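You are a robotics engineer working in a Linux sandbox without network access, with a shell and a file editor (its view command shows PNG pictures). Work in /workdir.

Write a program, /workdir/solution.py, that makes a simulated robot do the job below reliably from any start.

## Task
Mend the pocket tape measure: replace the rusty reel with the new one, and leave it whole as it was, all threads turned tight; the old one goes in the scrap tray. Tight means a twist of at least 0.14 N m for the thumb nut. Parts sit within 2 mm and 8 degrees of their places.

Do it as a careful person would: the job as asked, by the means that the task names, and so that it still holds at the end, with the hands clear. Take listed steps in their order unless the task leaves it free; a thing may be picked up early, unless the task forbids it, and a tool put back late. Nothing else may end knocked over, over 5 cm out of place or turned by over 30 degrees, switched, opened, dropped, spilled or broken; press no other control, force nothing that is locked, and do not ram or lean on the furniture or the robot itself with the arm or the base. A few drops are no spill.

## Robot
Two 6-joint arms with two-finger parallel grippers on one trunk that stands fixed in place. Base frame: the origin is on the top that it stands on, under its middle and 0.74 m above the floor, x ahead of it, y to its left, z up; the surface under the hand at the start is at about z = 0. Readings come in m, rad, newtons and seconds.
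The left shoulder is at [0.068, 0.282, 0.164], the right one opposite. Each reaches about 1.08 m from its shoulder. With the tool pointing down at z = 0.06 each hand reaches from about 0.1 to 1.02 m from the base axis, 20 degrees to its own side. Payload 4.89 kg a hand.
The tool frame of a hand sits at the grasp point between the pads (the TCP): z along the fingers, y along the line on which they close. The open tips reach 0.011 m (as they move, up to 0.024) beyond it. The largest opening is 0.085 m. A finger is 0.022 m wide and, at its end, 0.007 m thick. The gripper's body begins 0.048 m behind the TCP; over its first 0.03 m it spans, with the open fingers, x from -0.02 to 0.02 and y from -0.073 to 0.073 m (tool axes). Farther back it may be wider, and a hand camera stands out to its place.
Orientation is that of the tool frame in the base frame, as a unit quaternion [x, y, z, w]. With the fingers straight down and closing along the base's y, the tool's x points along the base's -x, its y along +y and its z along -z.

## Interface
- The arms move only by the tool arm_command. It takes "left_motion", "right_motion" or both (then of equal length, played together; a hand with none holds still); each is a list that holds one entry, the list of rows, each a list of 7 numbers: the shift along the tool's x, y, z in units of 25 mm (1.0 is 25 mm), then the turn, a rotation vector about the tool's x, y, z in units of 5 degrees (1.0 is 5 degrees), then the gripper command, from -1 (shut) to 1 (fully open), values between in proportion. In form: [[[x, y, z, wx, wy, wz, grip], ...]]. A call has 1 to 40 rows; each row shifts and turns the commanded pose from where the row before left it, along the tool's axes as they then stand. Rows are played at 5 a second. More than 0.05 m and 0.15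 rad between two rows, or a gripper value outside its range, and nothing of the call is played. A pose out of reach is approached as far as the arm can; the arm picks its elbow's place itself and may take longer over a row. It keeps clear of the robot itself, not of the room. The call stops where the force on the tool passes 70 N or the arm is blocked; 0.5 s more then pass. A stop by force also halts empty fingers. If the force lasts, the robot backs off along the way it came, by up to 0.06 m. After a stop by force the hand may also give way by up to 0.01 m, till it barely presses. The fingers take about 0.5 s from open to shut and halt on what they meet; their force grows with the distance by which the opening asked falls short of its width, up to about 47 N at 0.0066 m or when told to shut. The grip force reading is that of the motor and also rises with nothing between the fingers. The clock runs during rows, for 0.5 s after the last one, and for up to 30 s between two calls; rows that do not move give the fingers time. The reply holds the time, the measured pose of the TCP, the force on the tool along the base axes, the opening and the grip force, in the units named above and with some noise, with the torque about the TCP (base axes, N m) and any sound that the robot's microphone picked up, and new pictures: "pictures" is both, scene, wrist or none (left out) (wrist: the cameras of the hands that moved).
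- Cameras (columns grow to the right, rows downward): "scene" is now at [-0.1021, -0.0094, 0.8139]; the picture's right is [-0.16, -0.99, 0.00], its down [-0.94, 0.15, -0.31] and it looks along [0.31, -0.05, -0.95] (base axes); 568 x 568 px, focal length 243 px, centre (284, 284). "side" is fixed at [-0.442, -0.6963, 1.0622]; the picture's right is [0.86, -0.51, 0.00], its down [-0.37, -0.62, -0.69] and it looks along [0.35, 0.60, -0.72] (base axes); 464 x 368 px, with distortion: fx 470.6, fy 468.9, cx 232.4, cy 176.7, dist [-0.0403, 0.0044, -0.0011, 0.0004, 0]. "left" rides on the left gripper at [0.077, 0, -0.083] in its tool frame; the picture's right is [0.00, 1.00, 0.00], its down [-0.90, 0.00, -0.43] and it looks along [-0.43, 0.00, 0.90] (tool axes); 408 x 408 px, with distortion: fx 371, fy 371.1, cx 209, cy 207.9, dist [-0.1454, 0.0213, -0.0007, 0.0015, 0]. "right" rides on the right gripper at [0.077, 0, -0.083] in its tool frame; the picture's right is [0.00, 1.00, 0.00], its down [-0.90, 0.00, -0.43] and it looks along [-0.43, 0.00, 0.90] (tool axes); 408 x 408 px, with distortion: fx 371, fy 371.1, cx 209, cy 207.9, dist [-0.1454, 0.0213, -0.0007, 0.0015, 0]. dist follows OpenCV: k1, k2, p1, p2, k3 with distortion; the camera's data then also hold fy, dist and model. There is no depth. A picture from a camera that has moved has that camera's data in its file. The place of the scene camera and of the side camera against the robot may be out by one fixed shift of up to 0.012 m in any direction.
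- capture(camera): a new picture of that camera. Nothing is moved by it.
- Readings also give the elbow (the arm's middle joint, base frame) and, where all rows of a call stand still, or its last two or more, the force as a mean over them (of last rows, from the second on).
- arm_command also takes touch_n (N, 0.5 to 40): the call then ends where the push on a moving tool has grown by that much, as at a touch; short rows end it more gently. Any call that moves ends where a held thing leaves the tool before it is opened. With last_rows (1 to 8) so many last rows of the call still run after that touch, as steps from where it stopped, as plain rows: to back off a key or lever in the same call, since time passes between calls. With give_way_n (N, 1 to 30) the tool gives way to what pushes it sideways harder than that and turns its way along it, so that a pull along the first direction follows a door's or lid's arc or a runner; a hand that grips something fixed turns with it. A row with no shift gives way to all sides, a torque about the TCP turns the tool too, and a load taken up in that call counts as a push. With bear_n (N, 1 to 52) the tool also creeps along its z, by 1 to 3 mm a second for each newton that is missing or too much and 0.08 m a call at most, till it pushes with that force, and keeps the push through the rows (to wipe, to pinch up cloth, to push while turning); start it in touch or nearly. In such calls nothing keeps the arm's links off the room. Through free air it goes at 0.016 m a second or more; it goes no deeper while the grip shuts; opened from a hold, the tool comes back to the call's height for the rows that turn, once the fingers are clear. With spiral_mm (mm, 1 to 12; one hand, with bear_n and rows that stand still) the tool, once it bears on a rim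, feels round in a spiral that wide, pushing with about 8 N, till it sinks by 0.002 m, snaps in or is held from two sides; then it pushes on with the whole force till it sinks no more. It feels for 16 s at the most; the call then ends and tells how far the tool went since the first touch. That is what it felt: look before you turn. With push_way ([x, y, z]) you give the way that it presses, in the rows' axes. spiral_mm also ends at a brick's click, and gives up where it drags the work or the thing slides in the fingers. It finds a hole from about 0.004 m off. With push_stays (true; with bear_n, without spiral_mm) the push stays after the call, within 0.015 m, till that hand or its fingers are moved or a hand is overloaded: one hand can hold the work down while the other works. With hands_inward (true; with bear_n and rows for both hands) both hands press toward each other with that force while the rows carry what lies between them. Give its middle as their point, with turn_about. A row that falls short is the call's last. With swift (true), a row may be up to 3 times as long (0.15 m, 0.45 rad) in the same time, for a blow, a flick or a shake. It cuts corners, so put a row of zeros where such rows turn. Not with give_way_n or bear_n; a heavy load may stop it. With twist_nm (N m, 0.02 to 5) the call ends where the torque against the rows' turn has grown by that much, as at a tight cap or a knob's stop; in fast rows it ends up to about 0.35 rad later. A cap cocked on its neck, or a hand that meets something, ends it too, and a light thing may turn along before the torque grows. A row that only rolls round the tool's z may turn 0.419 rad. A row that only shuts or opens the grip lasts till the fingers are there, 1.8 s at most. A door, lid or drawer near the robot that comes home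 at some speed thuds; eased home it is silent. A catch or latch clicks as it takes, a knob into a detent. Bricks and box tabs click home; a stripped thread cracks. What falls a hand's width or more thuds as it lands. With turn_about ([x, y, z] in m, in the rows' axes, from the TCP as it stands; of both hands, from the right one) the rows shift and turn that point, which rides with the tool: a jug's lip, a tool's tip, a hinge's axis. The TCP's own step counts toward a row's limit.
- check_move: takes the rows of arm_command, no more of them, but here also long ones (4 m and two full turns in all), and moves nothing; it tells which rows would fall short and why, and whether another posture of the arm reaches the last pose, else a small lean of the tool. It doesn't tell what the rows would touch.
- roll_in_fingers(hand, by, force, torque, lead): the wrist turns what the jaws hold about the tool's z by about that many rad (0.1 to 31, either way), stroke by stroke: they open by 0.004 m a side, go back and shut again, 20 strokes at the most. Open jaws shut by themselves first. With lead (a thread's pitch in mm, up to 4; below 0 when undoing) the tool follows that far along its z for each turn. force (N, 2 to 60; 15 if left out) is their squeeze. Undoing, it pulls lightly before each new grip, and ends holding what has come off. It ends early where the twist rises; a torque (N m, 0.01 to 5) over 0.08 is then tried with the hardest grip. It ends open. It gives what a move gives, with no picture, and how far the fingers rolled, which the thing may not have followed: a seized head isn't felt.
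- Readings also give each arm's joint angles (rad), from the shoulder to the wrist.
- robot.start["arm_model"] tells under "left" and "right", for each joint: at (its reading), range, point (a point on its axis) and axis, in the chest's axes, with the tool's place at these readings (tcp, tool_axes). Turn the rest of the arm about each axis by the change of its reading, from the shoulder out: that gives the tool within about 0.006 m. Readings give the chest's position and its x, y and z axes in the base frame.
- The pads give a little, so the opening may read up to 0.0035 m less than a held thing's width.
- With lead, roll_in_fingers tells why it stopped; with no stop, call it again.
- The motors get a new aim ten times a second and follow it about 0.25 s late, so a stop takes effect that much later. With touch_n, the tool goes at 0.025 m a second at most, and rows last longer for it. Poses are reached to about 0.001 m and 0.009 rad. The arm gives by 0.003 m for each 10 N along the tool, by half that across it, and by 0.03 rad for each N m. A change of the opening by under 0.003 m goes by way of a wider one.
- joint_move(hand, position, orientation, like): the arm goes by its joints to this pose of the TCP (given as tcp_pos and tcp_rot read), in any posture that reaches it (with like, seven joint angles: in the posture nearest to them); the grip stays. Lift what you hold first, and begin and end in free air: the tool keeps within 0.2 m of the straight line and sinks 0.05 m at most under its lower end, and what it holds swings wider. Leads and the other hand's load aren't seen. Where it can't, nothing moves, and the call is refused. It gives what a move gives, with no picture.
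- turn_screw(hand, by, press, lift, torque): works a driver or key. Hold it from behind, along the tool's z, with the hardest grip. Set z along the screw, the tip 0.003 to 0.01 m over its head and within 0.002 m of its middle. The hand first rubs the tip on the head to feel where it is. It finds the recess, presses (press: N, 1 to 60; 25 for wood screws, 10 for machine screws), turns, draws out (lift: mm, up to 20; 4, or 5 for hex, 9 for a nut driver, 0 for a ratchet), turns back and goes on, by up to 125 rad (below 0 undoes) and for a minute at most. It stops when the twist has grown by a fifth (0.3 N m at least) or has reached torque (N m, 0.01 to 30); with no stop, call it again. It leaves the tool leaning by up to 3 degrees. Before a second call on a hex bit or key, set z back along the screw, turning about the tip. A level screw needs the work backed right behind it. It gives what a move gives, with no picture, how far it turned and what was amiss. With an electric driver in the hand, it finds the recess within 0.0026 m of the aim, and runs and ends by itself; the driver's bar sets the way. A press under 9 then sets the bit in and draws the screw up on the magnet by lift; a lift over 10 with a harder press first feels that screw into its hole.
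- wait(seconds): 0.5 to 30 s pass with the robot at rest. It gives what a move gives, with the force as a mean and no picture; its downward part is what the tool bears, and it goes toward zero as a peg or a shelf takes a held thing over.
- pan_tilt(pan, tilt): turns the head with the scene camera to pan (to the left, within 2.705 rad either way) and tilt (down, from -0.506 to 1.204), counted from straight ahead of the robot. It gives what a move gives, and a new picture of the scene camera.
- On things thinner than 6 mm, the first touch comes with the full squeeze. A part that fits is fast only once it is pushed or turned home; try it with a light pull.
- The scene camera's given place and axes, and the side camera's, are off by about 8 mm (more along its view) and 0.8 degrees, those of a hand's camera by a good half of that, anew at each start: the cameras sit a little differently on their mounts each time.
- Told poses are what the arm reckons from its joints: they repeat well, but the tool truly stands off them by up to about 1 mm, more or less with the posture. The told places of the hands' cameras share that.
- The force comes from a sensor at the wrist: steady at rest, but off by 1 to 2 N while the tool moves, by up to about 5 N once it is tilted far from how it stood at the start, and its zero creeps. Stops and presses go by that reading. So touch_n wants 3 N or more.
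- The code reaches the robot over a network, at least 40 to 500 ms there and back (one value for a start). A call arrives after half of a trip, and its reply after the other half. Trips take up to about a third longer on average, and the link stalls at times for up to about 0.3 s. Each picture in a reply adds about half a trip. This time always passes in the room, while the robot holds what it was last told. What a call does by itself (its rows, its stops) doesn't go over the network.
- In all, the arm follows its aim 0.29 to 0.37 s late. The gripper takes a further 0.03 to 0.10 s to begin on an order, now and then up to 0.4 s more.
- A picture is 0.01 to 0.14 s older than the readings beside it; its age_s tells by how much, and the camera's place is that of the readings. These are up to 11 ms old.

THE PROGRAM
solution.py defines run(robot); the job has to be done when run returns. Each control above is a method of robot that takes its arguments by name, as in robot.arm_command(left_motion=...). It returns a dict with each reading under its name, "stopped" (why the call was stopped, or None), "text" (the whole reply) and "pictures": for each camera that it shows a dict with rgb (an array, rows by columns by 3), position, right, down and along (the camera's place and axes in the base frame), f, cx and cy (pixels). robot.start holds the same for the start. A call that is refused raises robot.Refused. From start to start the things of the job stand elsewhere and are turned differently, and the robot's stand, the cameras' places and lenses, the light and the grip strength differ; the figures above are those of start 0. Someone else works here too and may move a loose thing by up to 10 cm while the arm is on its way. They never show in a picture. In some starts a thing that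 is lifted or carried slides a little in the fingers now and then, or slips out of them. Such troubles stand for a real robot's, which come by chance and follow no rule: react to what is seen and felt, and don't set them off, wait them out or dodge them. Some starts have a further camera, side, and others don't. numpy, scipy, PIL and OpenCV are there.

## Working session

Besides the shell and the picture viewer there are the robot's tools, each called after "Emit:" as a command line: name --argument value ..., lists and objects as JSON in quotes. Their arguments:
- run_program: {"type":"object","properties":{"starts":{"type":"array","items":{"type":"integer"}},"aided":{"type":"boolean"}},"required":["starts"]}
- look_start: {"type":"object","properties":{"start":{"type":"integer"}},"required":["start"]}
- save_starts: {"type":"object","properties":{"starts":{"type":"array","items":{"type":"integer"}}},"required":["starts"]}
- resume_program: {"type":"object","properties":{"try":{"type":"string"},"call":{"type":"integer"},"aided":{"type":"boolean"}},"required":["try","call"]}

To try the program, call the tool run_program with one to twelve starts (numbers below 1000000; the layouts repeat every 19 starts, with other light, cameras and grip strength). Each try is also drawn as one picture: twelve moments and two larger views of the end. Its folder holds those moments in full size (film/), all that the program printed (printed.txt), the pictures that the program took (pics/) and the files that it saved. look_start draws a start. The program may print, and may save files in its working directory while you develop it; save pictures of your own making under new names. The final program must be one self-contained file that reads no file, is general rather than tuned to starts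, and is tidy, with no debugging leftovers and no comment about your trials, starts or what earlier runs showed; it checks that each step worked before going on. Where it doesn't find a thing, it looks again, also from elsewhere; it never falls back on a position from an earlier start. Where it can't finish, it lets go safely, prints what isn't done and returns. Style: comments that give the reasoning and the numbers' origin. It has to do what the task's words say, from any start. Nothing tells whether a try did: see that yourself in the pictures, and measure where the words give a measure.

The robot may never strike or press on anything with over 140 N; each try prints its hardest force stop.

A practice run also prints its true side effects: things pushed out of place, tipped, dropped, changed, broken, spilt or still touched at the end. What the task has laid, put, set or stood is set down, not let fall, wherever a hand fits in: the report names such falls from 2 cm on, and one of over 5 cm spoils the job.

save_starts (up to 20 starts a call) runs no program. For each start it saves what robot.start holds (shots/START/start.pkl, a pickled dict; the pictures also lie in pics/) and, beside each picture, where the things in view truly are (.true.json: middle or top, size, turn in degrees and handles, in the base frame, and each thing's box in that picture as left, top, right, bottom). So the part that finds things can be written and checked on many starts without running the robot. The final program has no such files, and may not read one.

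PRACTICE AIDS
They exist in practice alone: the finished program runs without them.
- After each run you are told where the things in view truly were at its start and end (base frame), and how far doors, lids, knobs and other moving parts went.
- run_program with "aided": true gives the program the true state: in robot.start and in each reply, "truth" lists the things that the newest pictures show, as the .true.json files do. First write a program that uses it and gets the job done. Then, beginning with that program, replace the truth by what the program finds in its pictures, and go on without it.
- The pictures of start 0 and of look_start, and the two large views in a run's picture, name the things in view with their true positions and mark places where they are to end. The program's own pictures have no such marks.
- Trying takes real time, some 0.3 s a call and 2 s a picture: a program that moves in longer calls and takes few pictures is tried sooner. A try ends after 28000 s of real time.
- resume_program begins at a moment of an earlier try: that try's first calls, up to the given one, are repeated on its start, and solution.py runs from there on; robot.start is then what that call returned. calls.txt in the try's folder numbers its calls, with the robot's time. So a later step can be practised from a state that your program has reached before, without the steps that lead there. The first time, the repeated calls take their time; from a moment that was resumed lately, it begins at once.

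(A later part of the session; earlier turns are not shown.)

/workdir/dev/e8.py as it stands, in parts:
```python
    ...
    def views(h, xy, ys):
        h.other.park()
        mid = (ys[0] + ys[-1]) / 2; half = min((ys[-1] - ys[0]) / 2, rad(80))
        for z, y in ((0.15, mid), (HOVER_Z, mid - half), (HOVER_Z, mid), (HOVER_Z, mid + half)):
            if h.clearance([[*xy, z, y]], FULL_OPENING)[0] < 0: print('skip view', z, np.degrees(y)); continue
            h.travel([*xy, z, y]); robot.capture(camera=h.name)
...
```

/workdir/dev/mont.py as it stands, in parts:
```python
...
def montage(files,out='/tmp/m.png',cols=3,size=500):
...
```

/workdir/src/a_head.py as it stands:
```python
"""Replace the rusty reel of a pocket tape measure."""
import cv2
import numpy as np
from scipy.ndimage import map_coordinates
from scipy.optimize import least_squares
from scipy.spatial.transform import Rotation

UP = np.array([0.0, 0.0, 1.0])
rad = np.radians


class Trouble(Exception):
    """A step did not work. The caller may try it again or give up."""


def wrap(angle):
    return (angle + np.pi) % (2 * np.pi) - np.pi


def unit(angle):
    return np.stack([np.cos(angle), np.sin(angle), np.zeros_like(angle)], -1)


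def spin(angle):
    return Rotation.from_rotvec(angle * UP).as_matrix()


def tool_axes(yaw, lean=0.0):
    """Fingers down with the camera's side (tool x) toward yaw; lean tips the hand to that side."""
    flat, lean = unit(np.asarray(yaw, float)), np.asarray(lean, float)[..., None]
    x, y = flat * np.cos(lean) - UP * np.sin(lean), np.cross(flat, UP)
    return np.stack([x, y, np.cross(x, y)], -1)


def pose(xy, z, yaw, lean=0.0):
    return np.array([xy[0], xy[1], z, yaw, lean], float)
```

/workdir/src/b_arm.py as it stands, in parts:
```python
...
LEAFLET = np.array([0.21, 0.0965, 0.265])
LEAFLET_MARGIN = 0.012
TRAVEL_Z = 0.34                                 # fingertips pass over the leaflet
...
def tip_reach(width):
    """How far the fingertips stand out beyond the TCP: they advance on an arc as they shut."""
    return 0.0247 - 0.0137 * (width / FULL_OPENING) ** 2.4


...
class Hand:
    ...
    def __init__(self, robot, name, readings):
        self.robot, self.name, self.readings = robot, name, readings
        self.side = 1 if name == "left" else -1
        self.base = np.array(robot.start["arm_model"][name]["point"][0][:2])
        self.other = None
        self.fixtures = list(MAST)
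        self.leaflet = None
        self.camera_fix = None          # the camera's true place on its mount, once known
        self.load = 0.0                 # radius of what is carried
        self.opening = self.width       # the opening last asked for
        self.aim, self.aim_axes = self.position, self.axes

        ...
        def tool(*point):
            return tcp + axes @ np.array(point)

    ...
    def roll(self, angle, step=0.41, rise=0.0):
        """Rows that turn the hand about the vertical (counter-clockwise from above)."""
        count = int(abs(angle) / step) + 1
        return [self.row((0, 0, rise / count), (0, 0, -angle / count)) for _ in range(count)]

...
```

View /tmp/m.png

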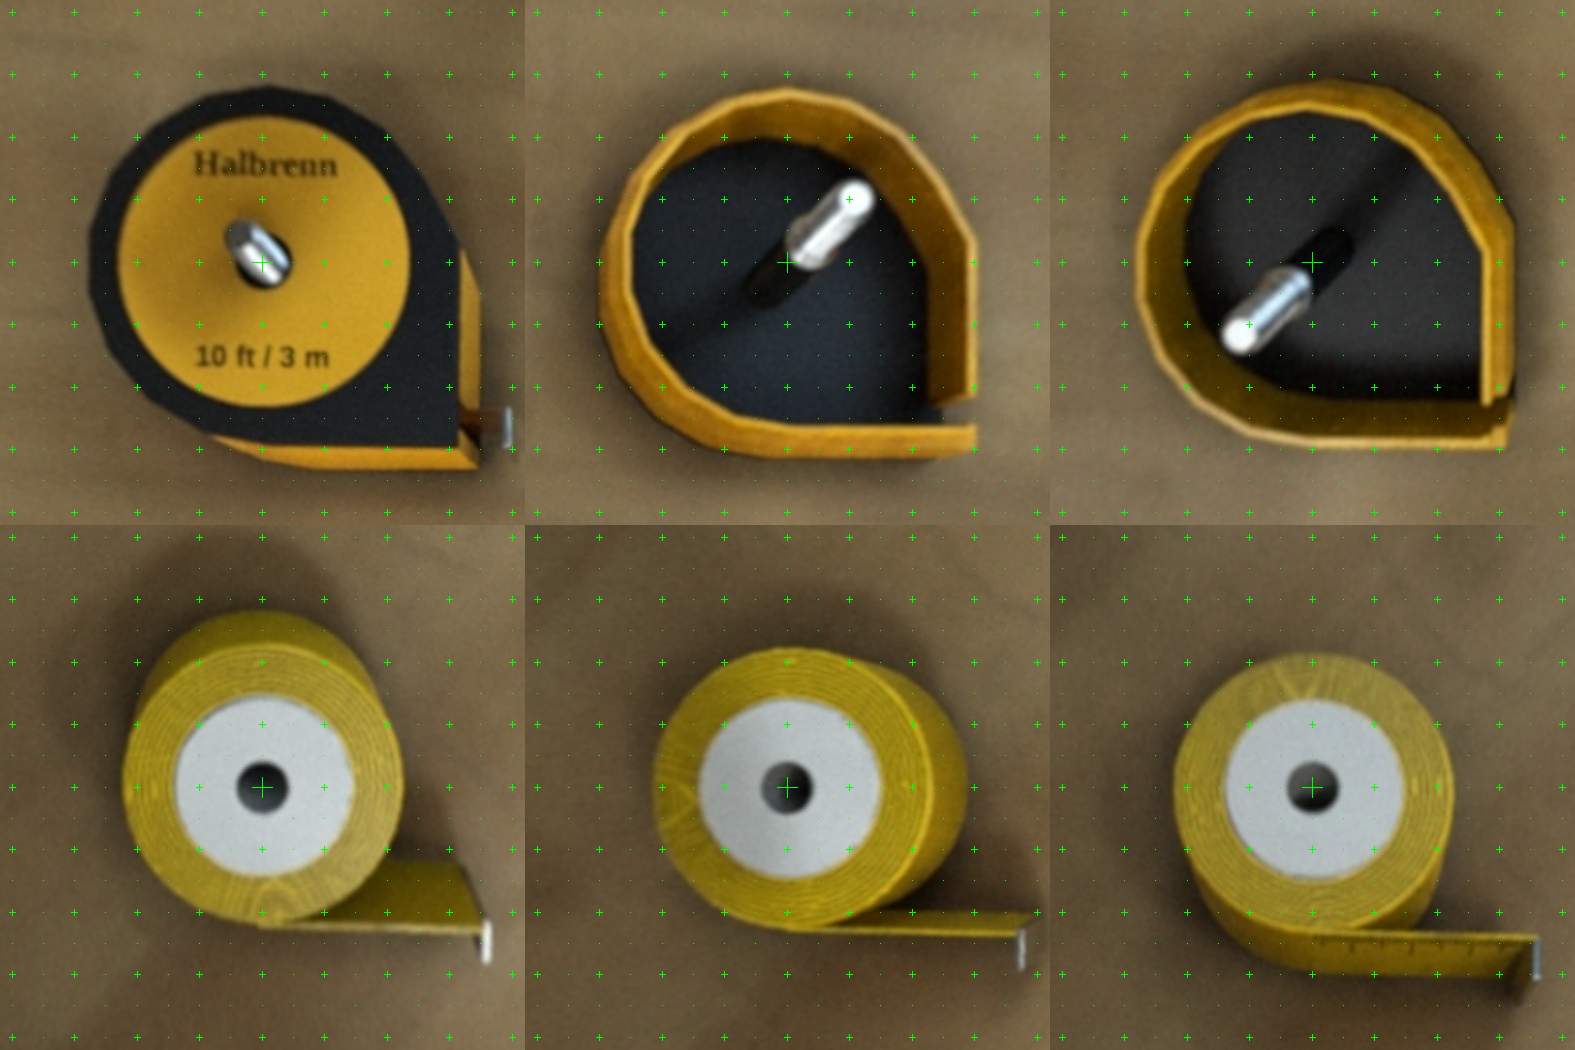

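```bash
cd /workdir; cat > src/c_vision.py <<'E'
# --------------------------------------------------------------------------------------
# Seeing. A place is (x, y, z of the foot, yaw, tilt about x, tilt about y). A part's frame
# has its origin on the post's axis and x along the tape's tail. Sizes are measured in
# rectified pictures of the hand cameras.
# --------------------------------------------------------------------------------------

X, Y, Z, YAW, TILT_X, TILT_Y = range(6)

POST_TOP, CASE_FLOOR, CASE_RIM, CASE_LIP = 0.034, 0.003, 0.011, 0.013
COVER_HEIGHT, REEL_HEIGHT, NUT_HEIGHT = 0.014, 0.018, 0.011
NUT_SEAT = CASE_RIM + COVER_HEIGHT
TRAY_FLOOR, TRAY_RIM = 0.004, 0.026
# Case and cover: a round of 20 degree facets that runs out into a square corner.
SHELL = np.r_[0.0289 * unit(rad(np.arange(30.0, 271, 20)))[:, :2] + [0.0007, 0],
              [[0.0314, -0.0289], [0.0314, 0.0035]]]
TAIL = np.array([[0.016, -0.0231], [0.034, -0.0237], [0.034, -0.0229], [0.016, -0.0223]])


def circle(radius, count=48):
    normals = unit(np.linspace(0, 2 * np.pi, count, endpoint=False))
    return radius * normals, normals


def polygon(corners, spacing=0.003):
    """Points along a counter-clockwise outline, away from its corners, with outward normals."""
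    corners = np.c_[corners, np.zeros(len(corners))]
    points, normals = [], []
    for a, b in zip(corners, np.roll(corners, -1, 0)):
        length = np.linalg.norm(b - a)
        for t in np.linspace(0, 1, int(length / spacing) + 2)[1:-1]:
            points.append(a + t * (b - a))
            normals.append(np.cross(b - a, UP) / length)
    return np.array(points), np.array(normals)


def inside(outline, wall):
    points, normals = outline
    return points - wall * normals, -normals


def at_heights(points, *heights):
    return np.concatenate([points + z * UP for z in heights])


def corner_of(outline):
    return outline[0][np.linalg.norm(outline[0], axis=1) > 0.032]


@dataclass
class Look:
    """How a part shows from above."""
    top: float      # the height over its foot at which the rings are laid
    rings: list     # (colour, inner radius, outer radius, wanted there or not): these find it
    marks: tuple    # (colour, points) that lie off its round body: these tell its yaw
    edges: list     # (outline, low z, high z, shade that falls across it): these measure it


def reel_marks(foot):
    return at_heights(polygon(TAIL, 0.002)[0], foot + 0.005, foot + 0.011, foot + 0.017)


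CASE_MARKS = ("yellow", at_heights(corner_of(inside(polygon(SHELL), 0.0015)), 0.008, CASE_RIM))
CASE_EDGE = (polygon(SHELL), 0, CASE_RIM, "orange")
REEL_TOP = CASE_FLOOR + REEL_HEIGHT
NEW_RINGS = [("yellow", 0.016, 0.021, True), ("pale", 0.006, 0.012, True)]
RUSTY_RINGS = [("rust", 0.016, 0.021, True), ("grey", 0.006, 0.012, True)]

COVER = Look(COVER_HEIGHT,
             [("yellow", 0.0145, 0.021, True), ("dark", 0.0245, 0.0275, True), ("pale", 0.006, 0.012, False)],
             ("black", at_heights(corner_of(inside(polygon(SHELL), 0.002)), COVER_HEIGHT)),
             [(circle(0.0232, 72), COVER_HEIGHT, COVER_HEIGHT, "orange"),
              (polygon(SHELL), COVER_HEIGHT, COVER_HEIGHT, "cool")])
NEW_REEL = Look(REEL_HEIGHT, NEW_RINGS, ("yellow", reel_marks(0)),
                [(circle(0.0143), REEL_HEIGHT, REEL_HEIGHT, "blue"), (circle(0.0224), 0, REEL_HEIGHT, "orange"),
                 (polygon(TAIL, 0.001), 0, REEL_HEIGHT, "orange")])
RUSTY_REEL = Look(REEL_HEIGHT, RUSTY_RINGS, ("rust", reel_marks(0)),
                  [(inside(circle(0.0143), 0), REEL_HEIGHT, REEL_HEIGHT, "reddish"),
                   (circle(0.0224), 0, REEL_HEIGHT, "reddish")])
EMPTY_CASE = Look(0.008, [("yellow", 0.0245, 0.0285, True), ("black", 0.008, 0.018, True)], CASE_MARKS,
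                  [CASE_EDGE, (inside(polygon(SHELL), 0.0032), CASE_FLOOR, CASE_LIP, "orange")])
RUSTY_IN_CASE = Look(REEL_TOP, RUSTY_RINGS, CASE_MARKS,
                     [CASE_EDGE, (inside(circle(0.0143), 0), REEL_TOP, REEL_TOP, "reddish")])
NEW_IN_CASE = Look(REEL_TOP, NEW_RINGS, CASE_MARKS, [CASE_EDGE, (circle(0.0143), REEL_TOP, REEL_TOP, "blue")])
NUT = Look(0.008, [("grey", 0.004, 0.009, True), ("bare", 0.017, 0.023, True)], None,
           [(circle(0.0098), 0, NUT_HEIGHT, "cool"), (inside(circle(0.003, 20), 0), NUT_HEIGHT, NUT_HEIGHT, "blue")])
SCRAP_TRAY = Look(0.015, [("red", 0.03, 0.055, True), ("red", 0.095, 0.11, False)], None, [])


def ramp(value, none, full):
    return np.clip((value - none) / (full - none), 0, 1)


def table_colour(rgb):
    """The commonest colour near that of the wood; dividing by it cancels light and colour cast."""
    pixels = rgb[::4, ::4].reshape(-1, 3)
    hues, hue = np.log(pixels[:, :2] / pixels[:, 1:]), np.array([0.21, 0.37])
    colour = np.array([135.0, 110.0, 76.0])
    for reach in (0.15, 0.1, 0.07, 0.07):
        near = np.linalg.norm(hues - hue, axis=1) < reach
        if near.mean() > 0.03:
            hue, colour = np.median(hues[near], 0), np.median(pixels[near], 0)
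    return colour


class View:
    """One picture of a hand's camera."""

    def __init__(self, hand, picture):
        self.hand, self.picture = hand, picture
        self.tcp, self.tool = hand.position, hand.axes
        rgb = cv2.GaussianBlur(picture["rgb"].astype(np.float32), (0, 0), 0.8) + 4
        wood = table_colour(rgb)
        r, g, b = np.moveaxis(rgb / wood.astype(np.float32), -1, 0)
        # Against the wood at 0: yellow and orange 0.45 to 0.8, anything colourless -0.3 to -0.5.
        yellowness = 1 - b / g
        # Against the wood at 0: orange 0.13, rust 0.25, the red tray 0.6.
        redness = 1 - g / r
        grey = ramp(yellowness, -0.08, -0.22) * ramp(redness, 0.15, 0.05)
        self.maps = {
            "yellow": ramp(yellowness, 0.25, 0.45) * ramp(redness, 0.45, 0.35),
            "rust": ramp(redness, 0.12, 0.2) * ramp(redness, 0.5, 0.4) * ramp(yellowness, 0.4, 0.3),
            "red": ramp(redness, 0.35, 0.48),
            "grey": grey,
            "dark": ramp(r, 0.85, 0.45),
            "black": ramp(r, 0.85, 0.55) * ramp(yellowness, 0.1, -0.15),
            "pale": ramp(r, 0.8, 1.1) * ramp(yellowness, 0.1, -0.15),
            "bare": ramp(abs(yellowness - 0.04), 0.26, 0.18) * ramp(abs(redness - 0.02), 0.16, 0.11),
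            # Edges are measured in plain sums of channels, which blur does not shift.
            "orange": r - b, "blue": b / 2, "reddish": 3 * (r - g), "cool": b - r * wood[0] / wood[2],
            "seen": np.ones_like(r)}
        width = hand.width
        for side in (-1, 1):
            self.hide(self.tcp + np.array([[x, side * y, z] for x in (-0.0125, 0.0125) for y, z in (
                (width / 2 - 0.001, tip_reach(width) + 0.001), (width / 2 + 0.01, tip_reach(width) + 0.001),
                (width / 2 - 0.001, -0.02), (width / 2 + 0.03, -0.02))]) @ self.tool.T)

    def frame(self, fix=None):
        """The camera's place and axes, corrected by a shift and a turn in its own axes."""
        fix = self.hand.camera_fix if fix is None else fix
        told = np.array([self.picture[axis] for axis in ("right", "down", "along")]).T
        return self.picture["position"] + told @ fix[:3], told @ Rotation.from_rotvec(fix[3:]).as_matrix()

    def project(self, points, fix=None):
        origin, axes = self.frame(fix)
        x, y, depth = np.moveaxis((points - origin) @ axes, -1, 0)
        depth = np.maximum(depth, 1e-4)
        x, y = x / depth, y / depth
        k1, k2, p1, p2, k3 = self.picture.get("dist", np.zeros(5))
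        r2 = np.minimum(x * x + y * y, 1)       # the lens model only holds inside the picture
        radial = 1 + r2 * (k1 + r2 * (k2 + r2 * k3))
        xy, xx, yy = np.clip([x * y, x * x, y * y], -1, 1)
        x, y = x * radial + 2 * p1 * xy + p2 * (r2 + 2 * xx), y * radial + 2 * p2 * xy + p1 * (r2 + 2 * yy)
        f = self.picture["f"]
        return np.stack([f * x + self.picture["cx"], self.picture.get("fy", f) * y + self.picture["cy"]], -1)

    def hide(self, points):
        """Take what a solid with these corners covers as not seen."""
        hull = cv2.convexHull(np.clip(self.project(points), -5000, 5000).astype(np.int32))
        cv2.fillConvexPoly(self.maps["seen"], hull, 0)

    def read(self, name, pixels):
        return map_coordinates(self.maps[name], [pixels[..., 1], pixels[..., 0]], order=1)

    def sample(self, name, points):
        pixels = self.project(points)
        return self.read(name, pixels) * self.read("seen", pixels)


def to_base(points, place):
    return points @ (Rotation.from_rotvec([place[TILT_X], place[TILT_Y], 0]).as_matrix() @ spin(place[YAW])).T + place[:3]


def ground(centre, half, cell, z=0.0):
    steps = np.arange(-half, half + cell / 2, cell)
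    x, y = np.meshgrid(centre[0] + steps, centre[1] + steps, indexing="ij")
    return np.stack([x, y, np.full_like(x, z)], -1)


def ring_kernel(inner, outer, cell):
    radius = np.linalg.norm(ground((0, 0), cell * np.ceil(outer / cell), cell), axis=-1)
    kernel = ((radius >= inner) & (radius <= outer)).astype(np.float32)
    return kernel / kernel.sum()


def detect(view, look, foot, taken=()):
    """The likeliest place of a part in a view, apart from places taken by others, and its score (0 to 1)."""
    origin, axes = view.frame()
    height = origin[2] - foot - look.top
    cell = max(0.001, height / 300)
    grid = ground(origin + 1.2 * height * axes[:, 2], 1.1 * height, cell, foot + look.top)
    pixels = view.project(grid)
    score = seen = view.read("seen", pixels)
    for colour, inner, outer, wanted in look.rings:
        share = cv2.filter2D(view.read(colour, pixels) * seen, -1, ring_kernel(inner, outer, cell))
        score = score * (share if wanted else 1 - share)
    for other in taken:
        score[np.linalg.norm(grid[..., :2] - other[:2], axis=-1) < 0.03] = 0
    best = grid.reshape(-1, 3)[score.argmax()]
    peak = (score >= 0.9 * score.max()) & (np.linalg.norm(grid - best, axis=-1) < 0.02)
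    return np.r_[grid[peak].mean(0)[:2], foot, 0, 0, 0], float(score.max())


def find_yaw(views, look, place):
    yaws = rad(np.arange(0.0, 360, 2))
    colour, marks = look.marks
    points = np.array([marks @ spin(yaw).T for yaw in yaws]) + place[:3]
    score = sum(view.sample(colour, points).mean(1) for view in views)
    peak = (score >= 0.85 * score.max()) & (abs(wrap(yaws - yaws[score.argmax()])) < 0.3)
    return np.angle(np.exp(1j * yaws[peak]).sum())


def match_edges(view, look, place, fix, reach):
    """For the points of a part's silhouettes: where the picture has an edge within reach (pixels)."""
    eye = view.frame(fix)[0]
    offsets = np.arange(-reach - 0.5, reach + 0.6, 0.25)
    matches = []
    for (points, normals), low, high, shade in look.edges:
        outward = normals @ spin(place[YAW]).T
        # A wall that faces the camera ends at its foot, one that faces away at its top.
        facing = ((eye - to_base(points, place)) * outward).sum(1) > 0
        points = points + np.where(facing, low, high)[:, None] * UP
        spots = to_base(points, place)
        pixels = view.project(spots, fix)
        tangent = view.project(spots + 0.001 * np.cross(UP, outward), fix) - pixels
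        across = tangent[:, ::-1] * [-1, 1] / np.linalg.norm(tangent, axis=1)[:, None]
        across *= np.sign(((view.project(spots + 0.001 * outward, fix) - pixels) * across).sum(1))[:, None]
        line = pixels[:, None] + offsets[:, None] * across[:, None]
        fall = view.read(shade, line - 0.5 * across[:, None]) - view.read(shade, line + 0.5 * across[:, None])
        best = fall.argmax(1)
        near = np.maximum(fall - 0.75 * fall.max(1)[:, None], 1e-9) * (abs(offsets - offsets[best, None]) < 1.5)
        found = pixels + across * ((near @ offsets) / near.sum(1))[:, None]
        weight = ramp(fall.max(1), 0.02, 0.1) * (abs(offsets[best]) <= reach)
        seen = view.read("seen", line).min(1) > 0.99
        matches.append([values[seen] for values in (points, found, across, weight)])
    return [np.concatenate(values) for values in zip(*matches)]


def fit(views, look, place, free, reaches=(6, 3, 2), calibrate=False):
    """Move the part's edges onto those in the views. Returns its place and the share that agree.

    With calibrate, the camera's place on its mount is found along with the part's.
    """
    free = list(free) + (list(range(6, 12)) if calibrate else [])
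    values = np.r_[place, views[0].hand.camera_fix]
    # Lengths in m and angles in rad that would be no surprise; they only hold what the edges leave open.
    usual = np.array([0.02, 0.02, 0.02, 0.5, 0.5, 0.5, 0.008, 0.008, 0.012, 0.01, 0.01, 0.01])[free]
    first = np.r_[place, np.zeros(6)][free]

    def misses(trial):
        values[free] = trial
        return np.concatenate([((view.project(to_base(points, values), values[6:]) - found) * across).sum(1)
                               for view, (points, found, across, _) in zip(views, matches)])

    for reach in reaches:
        matches = [match_edges(view, look, values, values[6:], reach) for view in views]
        weights = np.concatenate([match[3] for match in matches])
        if weights.sum() < 10:
            return place, 0.0
        result = least_squares(lambda trial: np.r_[misses(trial) * weights, (trial - first) / usual],
                               values[free], loss="cauchy", f_scale=reach / 5, x_scale=usual, diff_step=None)
        agree = float(((abs(misses(result.x)) < 0.9) * weights).mean())
    if calibrate:
        views[0].hand.camera_fix = values[6:].copy()
    return values[:6].copy(), agree


def measure(views, look, place, free=(X, Y, YAW)):
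    """From a rough place to a fine one."""
    if look.marks is None:
        return fit(views, look, place, [axis for axis in free if axis != YAW])
    place = place.copy()
    for _ in range(2):
        place[YAW] = find_yaw(views, look, place)
        place, agree = fit(views, look, place, free)
    return place, agree


def leaflet_corners(leaflet):
    half_width, half_depth, height = LEAFLET + 0.005
    return to_base(np.array([[x, y, z] for x in (-half_width, half_width) for y, z in (
        (-half_depth, 0), (half_depth, 0), (half_depth, height))]), np.r_[leaflet[:2], 0, leaflet[2], 0, 0])


def find_leaflet(views):
    """The leaflet's foot is a straight step from wood to paper, with printed paper rising behind it."""
    half_width, half_depth, height = LEAFLET
    cell = 0.003
    grid = ground((0, 0), 0.55, cell)
    seen = sum(view.sample("seen", grid) for view in views)
    blue = (sum(view.sample("blue", grid) for view in views) / np.maximum(seen, 0.01)).astype(np.float32)
    seen = (seen > 0.9).astype(np.float32)
    face = np.array([[x, (2 * t - 1) * half_depth, t * height]
                     for x in np.linspace(-0.2, 0.2, 21) for t in np.linspace(0.05, 0.6, 12)])
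    middle, best = (len(grid) - 1) / 2, (0.08, None)
    for yaw in rad(np.arange(-180.0, 180, 2)):
        # Rows of the turned maps run along the leaflet's x, columns along its y.
        turn = cv2.getRotationMatrix2D((middle, middle), -np.degrees(yaw), 1)
        shade, known = (cv2.warpAffine(image, turn, image.shape) for image in (blue, seen))
        step = ramp(np.roll(shade, -1, 1) - np.roll(shade, 1, 1), 0.03, 0.2)
        votes = (step - 0.4) * (np.roll(known, -1, 1) * np.roll(known, 1, 1) > 0.99)
        votes = cv2.blur(votes.astype(np.float32), (1, int(2 * half_width / cell)))
        row, column = np.unravel_index(votes.argmax(), votes.shape)
        centre = spin(yaw) @ [(row - middle) * cell, (column - middle) * cell + half_depth, 0]
        points = to_base(face, np.r_[centre, yaw, 0, 0])
        pale, black, shown = (sum(view.sample(name, points).sum() for view in views)
                              for name in ("pale", "dark", "seen"))
        score = votes.max() * ramp(pale / (shown + 1), 0.15, 0.4) * ramp(black / (shown + 1), 0.02, 0.08)
        if score > best[0]:
            best = (score, np.r_[centre[:2], yaw])
    return best[1]


E
python3 - <<'E'
p='/workdir/src/a_head.py'; s=open(p).read()
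s=s.replace("import cv2\n","from dataclasses import dataclass\n\nimport cv2\n"); open(p,'w').write(s)
p='/workdir/src/b_arm.py'; s=open(p).read()
s=s.replace("self.camera_fix = None          # the camera's true place on its mount, once known","self.camera_fix = np.zeros(6)   # how the camera truly sits on its mount\n        self.calibrated = False")
s=s.replace("LEAFLET_MARGIN = 0.012","LEAFLET_MARGIN = 0.02")
open(p,'w').write(s)
E
cat > dev/off.py <<'E'
"""Offline harness: rebuild Views from logs."""
import pickle,types,sys,time,glob
src=''.join(open(f'/workdir/src/{f}').read() for f in ('a_head.py','b_arm.py','c_vision.py'))
exec(src)
sys.path.insert(0,'/workdir/dev'); from mont import montage
np.set_printoptions(precision=1,suppress=True,linewidth=220)
def fakehand(name): return types.SimpleNamespace(name=name,camera_fix=np.zeros(6))
def mkview(h,rd,pic):
    h.position=np.array(rd[h.name+'_tcp_pos']); h.axes=Rotation.from_quat(rd[h.name+'_tcp_rot']).as_matrix(); h.width=rd[h.name+'_width']
    return View(h,pic)
def captures(run):
    """(index, hand name, readings, picture, truth)"""
    rd={}; out=[]; T={}
    for i,(name,kw,rep) in enumerate(pickle.load(open(f'/workdir/runs/{run}/log.pkl','rb'))):
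        rd.update(rep)
        T=dict(T,**{t['name']:t for t in rep.get('truth') or [] if 'centre' in t})
        if name=='capture' and kw['camera'] in('left','right'): out.append((i,kw['camera'],dict(rd),rep['pictures'][kw['camera']],T))
    return out
def tplace(T,name):
    t=T[name]; y=rad(t['yaw']); off={'reel':[.0078,-.0036],'nut':[0,0],'case':[.0016,0],'cover':[.0016,0]}.get(name.split()[-1],[0,0])
    return np.r_[np.array(t['centre'][:2])-spin(y)[:2,:2]@off,t['foot_top_z'][0],y,0,0]
def fm(p): return '(%.1f %.1f %.1f y%.1f t%.1f %.1f)'%(*(p[:3]*1000),*np.degrees([wrap(p[3]),p[4],p[5]]))
def draw(v,look,place,k=3,half=90):
    im=cv2.resize(v.picture['rgb'][...,::-1],None,fx=k,fy=k,interpolation=cv2.INTER_CUBIC)
    pts,found,ac,w=match_edges(v,look,place,v.hand.camera_fix,2); u=v.project(to_base(pts,place))
    for a,b,ww in zip(u,found,w):
        ok=np.linalg.norm(a-b)<.9 and ww>.3
        cv2.circle(im,tuple(((a+.5)*k).astype(int).tolist()),1,(0,255,0) if ok else (0,0,255),-1)
    c=(np.clip(v.project(place[:3]+look.top*UP),half,408-half)*k).astype(int)
    return im[c[1]-half*k:c[1]+half*k,c[0]-half*k:c[0]+half*k].copy()
E
cat > /tmp/t2.py <<'E'
exec(open('/workdir/dev/off.py').read())
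for s in (0,3,7,8,11,16):
    C=captures(f'010_start{s}'); h=fakehand('right'); V=[mkview(h,c[2],c[3]) for c in C[:2]]; T=C[-1][4]
    t=time.time(); lf=find_leaflet(V); tl=T.get('pocket tape measure leaflet')
    print(s,'leaf',None if lf is None else np.r_[lf[:2]*1000,np.degrees(lf[2])],tl and (tl['centre'],tl['yaw']),round(time.time()-t,1))
    for v in V:
        if lf is not None: v.hide(leaflet_corners(lf))
        o=''
        for name,look,foot in (('tape measure cover',COVER,.011),('new reel',NEW_REEL,0),('scrap tray',SCRAP_TRAY,0)):
            p,sc=detect(v,look,foot); o+=f'  {name[-5:]} {sc:.2f} {(p[:2]-tplace(C[1][4],name)[:2])*1000}'
        print('   ',o)
E
python3 /tmp/t2.py
```

```text
0 leaf [ 299.9  -20.9 -100. ] ([0.298, -0.026, 0.133], -100.0) 0.3
      cover 0.74 [3.8 2.1]   reel 0.67 [5.7 4.4]   tray 0.81 [25.7  4.7]
      cover 0.73 [0.5 2.3]   reel 0.69 [2.7 3.8]   tray 0.00 [-217.7   -9.5]
3 leaf [173.1 544.8  88. ] ([-0.188, -0.026, 0.133], 93.0) 0.3
      cover 0.58 [275.3 257.2]   reel 0.84 [ 0.6 -1.3]   tray 1.00 [7.6 4.8]
      cover 0.52 [173.9 465.6]   reel 0.16 [280.  468.4]   tray 1.00 [-3.3  4.2]
7 leaf [371.  130.5 -90. ] ([0.372, 0.12, 0.133], -89.0) 0.3
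      cover 0.55 [ 2.1 -4.7]   reel 0.91 [-1.  -2.4]   tray 1.00 [-6.8  4. ]
      cover 0.18 [11.  -8.5]   reel 0.98 [-1.4  4.1]   tray 0.00 [-338.6  -98.5]
8 leaf [431.  -55.5 -90. ] ([0.426, -0.053, 0.133], -89.0) 0.3
      cover 0.76 [ 2.  -3.6]   reel 0.66 [-1.1 -0.5]   tray 1.00 [-3.5 -1.7]
      cover 0.96 [ 2.1 -6. ]   reel 0.87 [-1.6 -2.9]   tray 0.99 [-8.9  6.3]
11 leaf [427.  -83.3 -84. ] ([0.428, -0.089, 0.133], -83.0) 0.3
      cover 0.66 [-0.4  2.2]   reel 0.04 [-216.9 -376.8]   tray 1.00 [-4.7  7.5]
      cover 0.97 [-1.6  3.1]   reel 0.91 [0.1 2.9]   tray 0.00 [-304.9  -32.9]
16 leaf [329.9  48.3 -96. ] ([0.331, 0.039, 0.133], -96.0) 0.3
      cover 0.81 [-5.7  2.9]   reel 0.70 [-10.8   8.4]   tray 1.00 [-3.2 -4.1]
      cover 0.39 [-3.3 -3.1]   reel 0.65 [-7.3 -1.4]   tray 0.00 [-282.3    2.9]
```

```bash
cd /workdir; python3 - <<'E'
p='/workdir/src/c_vision.py'; s=open(p).read()
i=s.index('def detect('); j=s.index('def find_yaw')
s=s[:i]+'''def detect(views, look, foot, centre, half, taken=()):
    """The likeliest place of a part within half of centre, and its score (0 to 1).

    Only what truly lies at that height falls on the same spot in all views.
    """
    cell = max(0.001, half / 300)
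    grid = ground(centre, half, cell, foot + look.top)
    total, shown, table = 0, 0, 0
    for view in views:
        pixels = view.project(grid)
        score = seen = view.read("seen", pixels)
        for colour, inner, outer, wanted in look.rings:
            share = cv2.filter2D(view.read(colour, pixels) * seen, -1, ring_kernel(inner, outer, cell))
            score = score * (share if wanted else 1 - share)
        total, shown = total + score, shown + seen
        table = np.maximum(table, view.read("bare", pixels) * seen)
    score = total / np.maximum(shown, 1)
    if half > 0.2:      # a wide search also sees the floor, where no wood of the table is near
        score *= ramp(cv2.filter2D(table, -1, ring_kernel(0.05, 0.12, cell)), 0.1, 0.3)
    for other in taken:
        score[np.linalg.norm(grid[..., :2] - other[:2], axis=-1) < 0.03] = 0
    best = grid.reshape(-1, 3)[score.argmax()]
    peak = (score >= 0.9 * score.max()) & (np.linalg.norm(grid - best, axis=-1) < 0.02)
    return np.r_[grid[peak].mean(0)[:2], foot, 0, 0, 0], float(score.max())


'''+s[j:]
s=s.replace('''    blue = (sum(view.sample("blue", grid) for view in views) / np.maximum(seen, 0.01)).astype(np.float32)
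    seen = (seen > 0.9).astype(np.float32)
''','''    maps = [(sum(view.sample(name, grid) for view in views) / np.maximum(seen, 0.01)).astype(np.float32)
            for name in ("blue", "bare", "seen")]
''')
s=s.replace('''        shade, known = (cv2.warpAffine(image, turn, image.shape) for image in (blue, seen))
        step = ramp(np.roll(shade, -1, 1) - np.roll(shade, 1, 1), 0.03, 0.2)
''','''        blue, bare, known = (cv2.warpAffine(image, turn, image.shape) for image in maps)
        step = ramp(np.roll(blue, -1, 1) - np.roll(blue, 1, 1), 0.03, 0.2) * np.roll(bare, 3, 1)
''')
s=s.replace("    return best[1]\n","    return best\n")
open(p,'w').write(s)
E
cat > /tmp/t2.py <<'E'
exec(open('/workdir/dev/off.py').read())
for s in (0,3,7,8,11,16):
    C=captures(f'010_start{s}'); h=fakehand('right'); V=[mkview(h,c[2],c[3]) for c in C[:2]]; T=C[-1][4]
    t=time.time(); sc,lf=find_leaflet(V); tl=T.get('pocket tape measure leaflet')
    o=f"{s} leaf {sc:.2f} {None if lf is None else np.r_[lf[:2]*1000,np.degrees(lf[2])]}"
    for v in V:
        if lf is not None: v.hide(leaflet_corners(lf))
    for name,look,foot in (('tape measure cover',COVER,.011),('new reel',NEW_REEL,0),('scrap tray',SCRAP_TRAY,0)):
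        p,sc=detect(V,look,foot,(.1,0),.45); sc2=detect(V,look,foot,(.1,0),.45,[p])[1]; o+=f'  {name[-5:]} {sc:.2f}/{sc2:.2f} {(p[:2]-tplace(C[1][4],name)[:2])*1000}'
    print(o,round(time.time()-t,1))
print('calibration')
for s in (0,3,7,8):
    C=captures(f'010_start{s}')
    for name,look,idx in (('new reel',NEW_REEL,range(2,6)),('tape measure cover',COVER,range(6,10))):
        if idx[-1]>=len(C): continue
        h=fakehand('right'); V=[mkview(h,C[i][2],C[i][3]) for i in idx]; tp=tplace(C[idx[-1]][4],name)
        t=time.time()
        ds=[detect([v],look,tp[2],v.tcp,.15) for v in V]; p=np.mean([d[0] for d in ds],0)
        p[YAW]=find_yaw(V,look,p)
        p,ag=fit(V,look,p,(X,Y,YAW),(20,12,8,5,3,2),True)
        print(s,name[-5:],[round(d[1],2) for d in ds],fm(p),fm(tp),round(ag,2),h.camera_fix*1000,round(time.time()-t,1))
E
python3 /tmp/t2.py
```

```text
0 leaf 0.60 [ 299.9  -20.9 -100. ]  cover 0.67/0.15 [2.3 1.9]   reel 0.65/0.17 [3.9 4.2]   tray 0.82/0.73 [25.8  4.1] 1.4
3 leaf 0.08 None  cover 0.54/0.44 [167.6 457.9]   reel 0.83/0.16 [ 0.6 -1.2]   tray 0.99/0.85 [4.7 3.6] 1.3
7 leaf 0.53 [371.  130.5 -90. ]  cover 0.31/0.21 [ 12.9 -29. ]   reel 0.74/0.20 [-1.1  0.8]   tray 1.00/0.89 [-7.   3.9] 1.3
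8 leaf 0.57 [431.  -55.5 -90. ]  cover 0.79/0.28 [ 1.7 -5.3]   reel 0.74/0.06 [-1.7 -1.9]   tray 0.99/0.79 [-3.3  4.1] 1.3
11 leaf 0.60 [427.  -83.3 -84. ]  cover 0.79/0.24 [-0.9  2.8]   reel 0.91/0.03 [0.1 2.5]   tray 1.00/0.86 [-5.7  7.5] 1.3
16 leaf 0.60 [329.9  48.3 -96. ]  cover 0.51/0.33 [-5.7  2.2]   reel 0.48/0.16 [-7.6 -0.7]   tray 1.00/0.86 [-4. -5.] 1.3
calibration
0  reel [1.0, 0.84, 1.0, 1.0] (46.5 156.7 4.0 y60.9 t0.0 0.0) (47.0 157.0 4.0 y60.0 t0.0 0.0) 0.49 [-0.9 -2.2  0.4  0.8 15.2  0.4] 0.3
0 cover [0.77, 0.33, 0.69, 0.91] (111.5 12.0 11.0 y-125.8 t0.0 0.0) (111.9 12.3 11.0 y-125.0 t0.0 0.0) 0.69 [ 1.1 -3.7  0.2 -5.8  3.7  0.9] 0.3
3  reel [1.0, 1.0, 1.0, 1.0] (18.8 -112.0 0.0 y69.0 t0.0 0.0) (17.6 -112.8 0.0 y67.0 t0.0 0.0) 0.65 [-1.3  2.4 -3.8  0.6 -5.7 -1. ] 0.3
3 cover [0.58, 0.92, 0.35, 0.83] (123.9 -30.6 11.0 y41.2 t0.0 0.0) (123.8 -31.1 11.0 y42.0 t0.0 0.0) 0.62 [-1.   1.6 -2.7 -1.7 -6.9 -0.7] 0.3
7  reel [1.0, 0.98, 1.0, 0.97] (179.9 69.7 0.0 y-149.4 t0.0 0.0) (180.6 68.6 0.0 y-151.0 t0.0 0.0) 0.63 [-3.1 -0.9 -9.   1.4  3.4  1.4] 0.3
8  reel [0.99, 1.0, 1.0, 0.88] (92.2 271.4 4.0 y-101.5 t0.0 0.0) (93.1 271.9 4.0 y-102.0 t0.0 0.0) 0.7 [-0.1  3.6  6.1 -1.5  3.6  0.7] 0.2
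8 cover [0.97, 0.3, 0.87, 0.42] (251.0 78.3 11.0 y-91.9 t0.0 0.0) (251.1 78.6 11.0 y-92.0 t0.0 0.0) 0.73 [ 0.7  3.7  7.  -0.3 -1.  -0.1] 0.3
```

```bash
cd /workdir; cat > /tmp/t3.py <<'E'
exec(open('/workdir/dev/off.py').read())
ims=[]
for s in (0,3,8):
    C=captures(f'010_start{s}')
    h=fakehand('right'); V=[mkview(h,C[i][2],C[i][3]) for i in range(6,10)]; tp=tplace(C[9][4],'tape measure cover')
    p,ag=fit(V,COVER,tp,(X,Y,YAW),(20,12,8,5,3,2),True)
    ims+=[draw(v,COVER,p) for v in V]
    ims.append(C[1][3]['rgb'][...,::-1] if s==3 else captures('010_start7' if s==0 else '010_start16')[1][3]['rgb'][...,::-1])
montage(ims,cols=5,size=380)
E
python3 /tmp/t3.py
```

```text
(no output)
```

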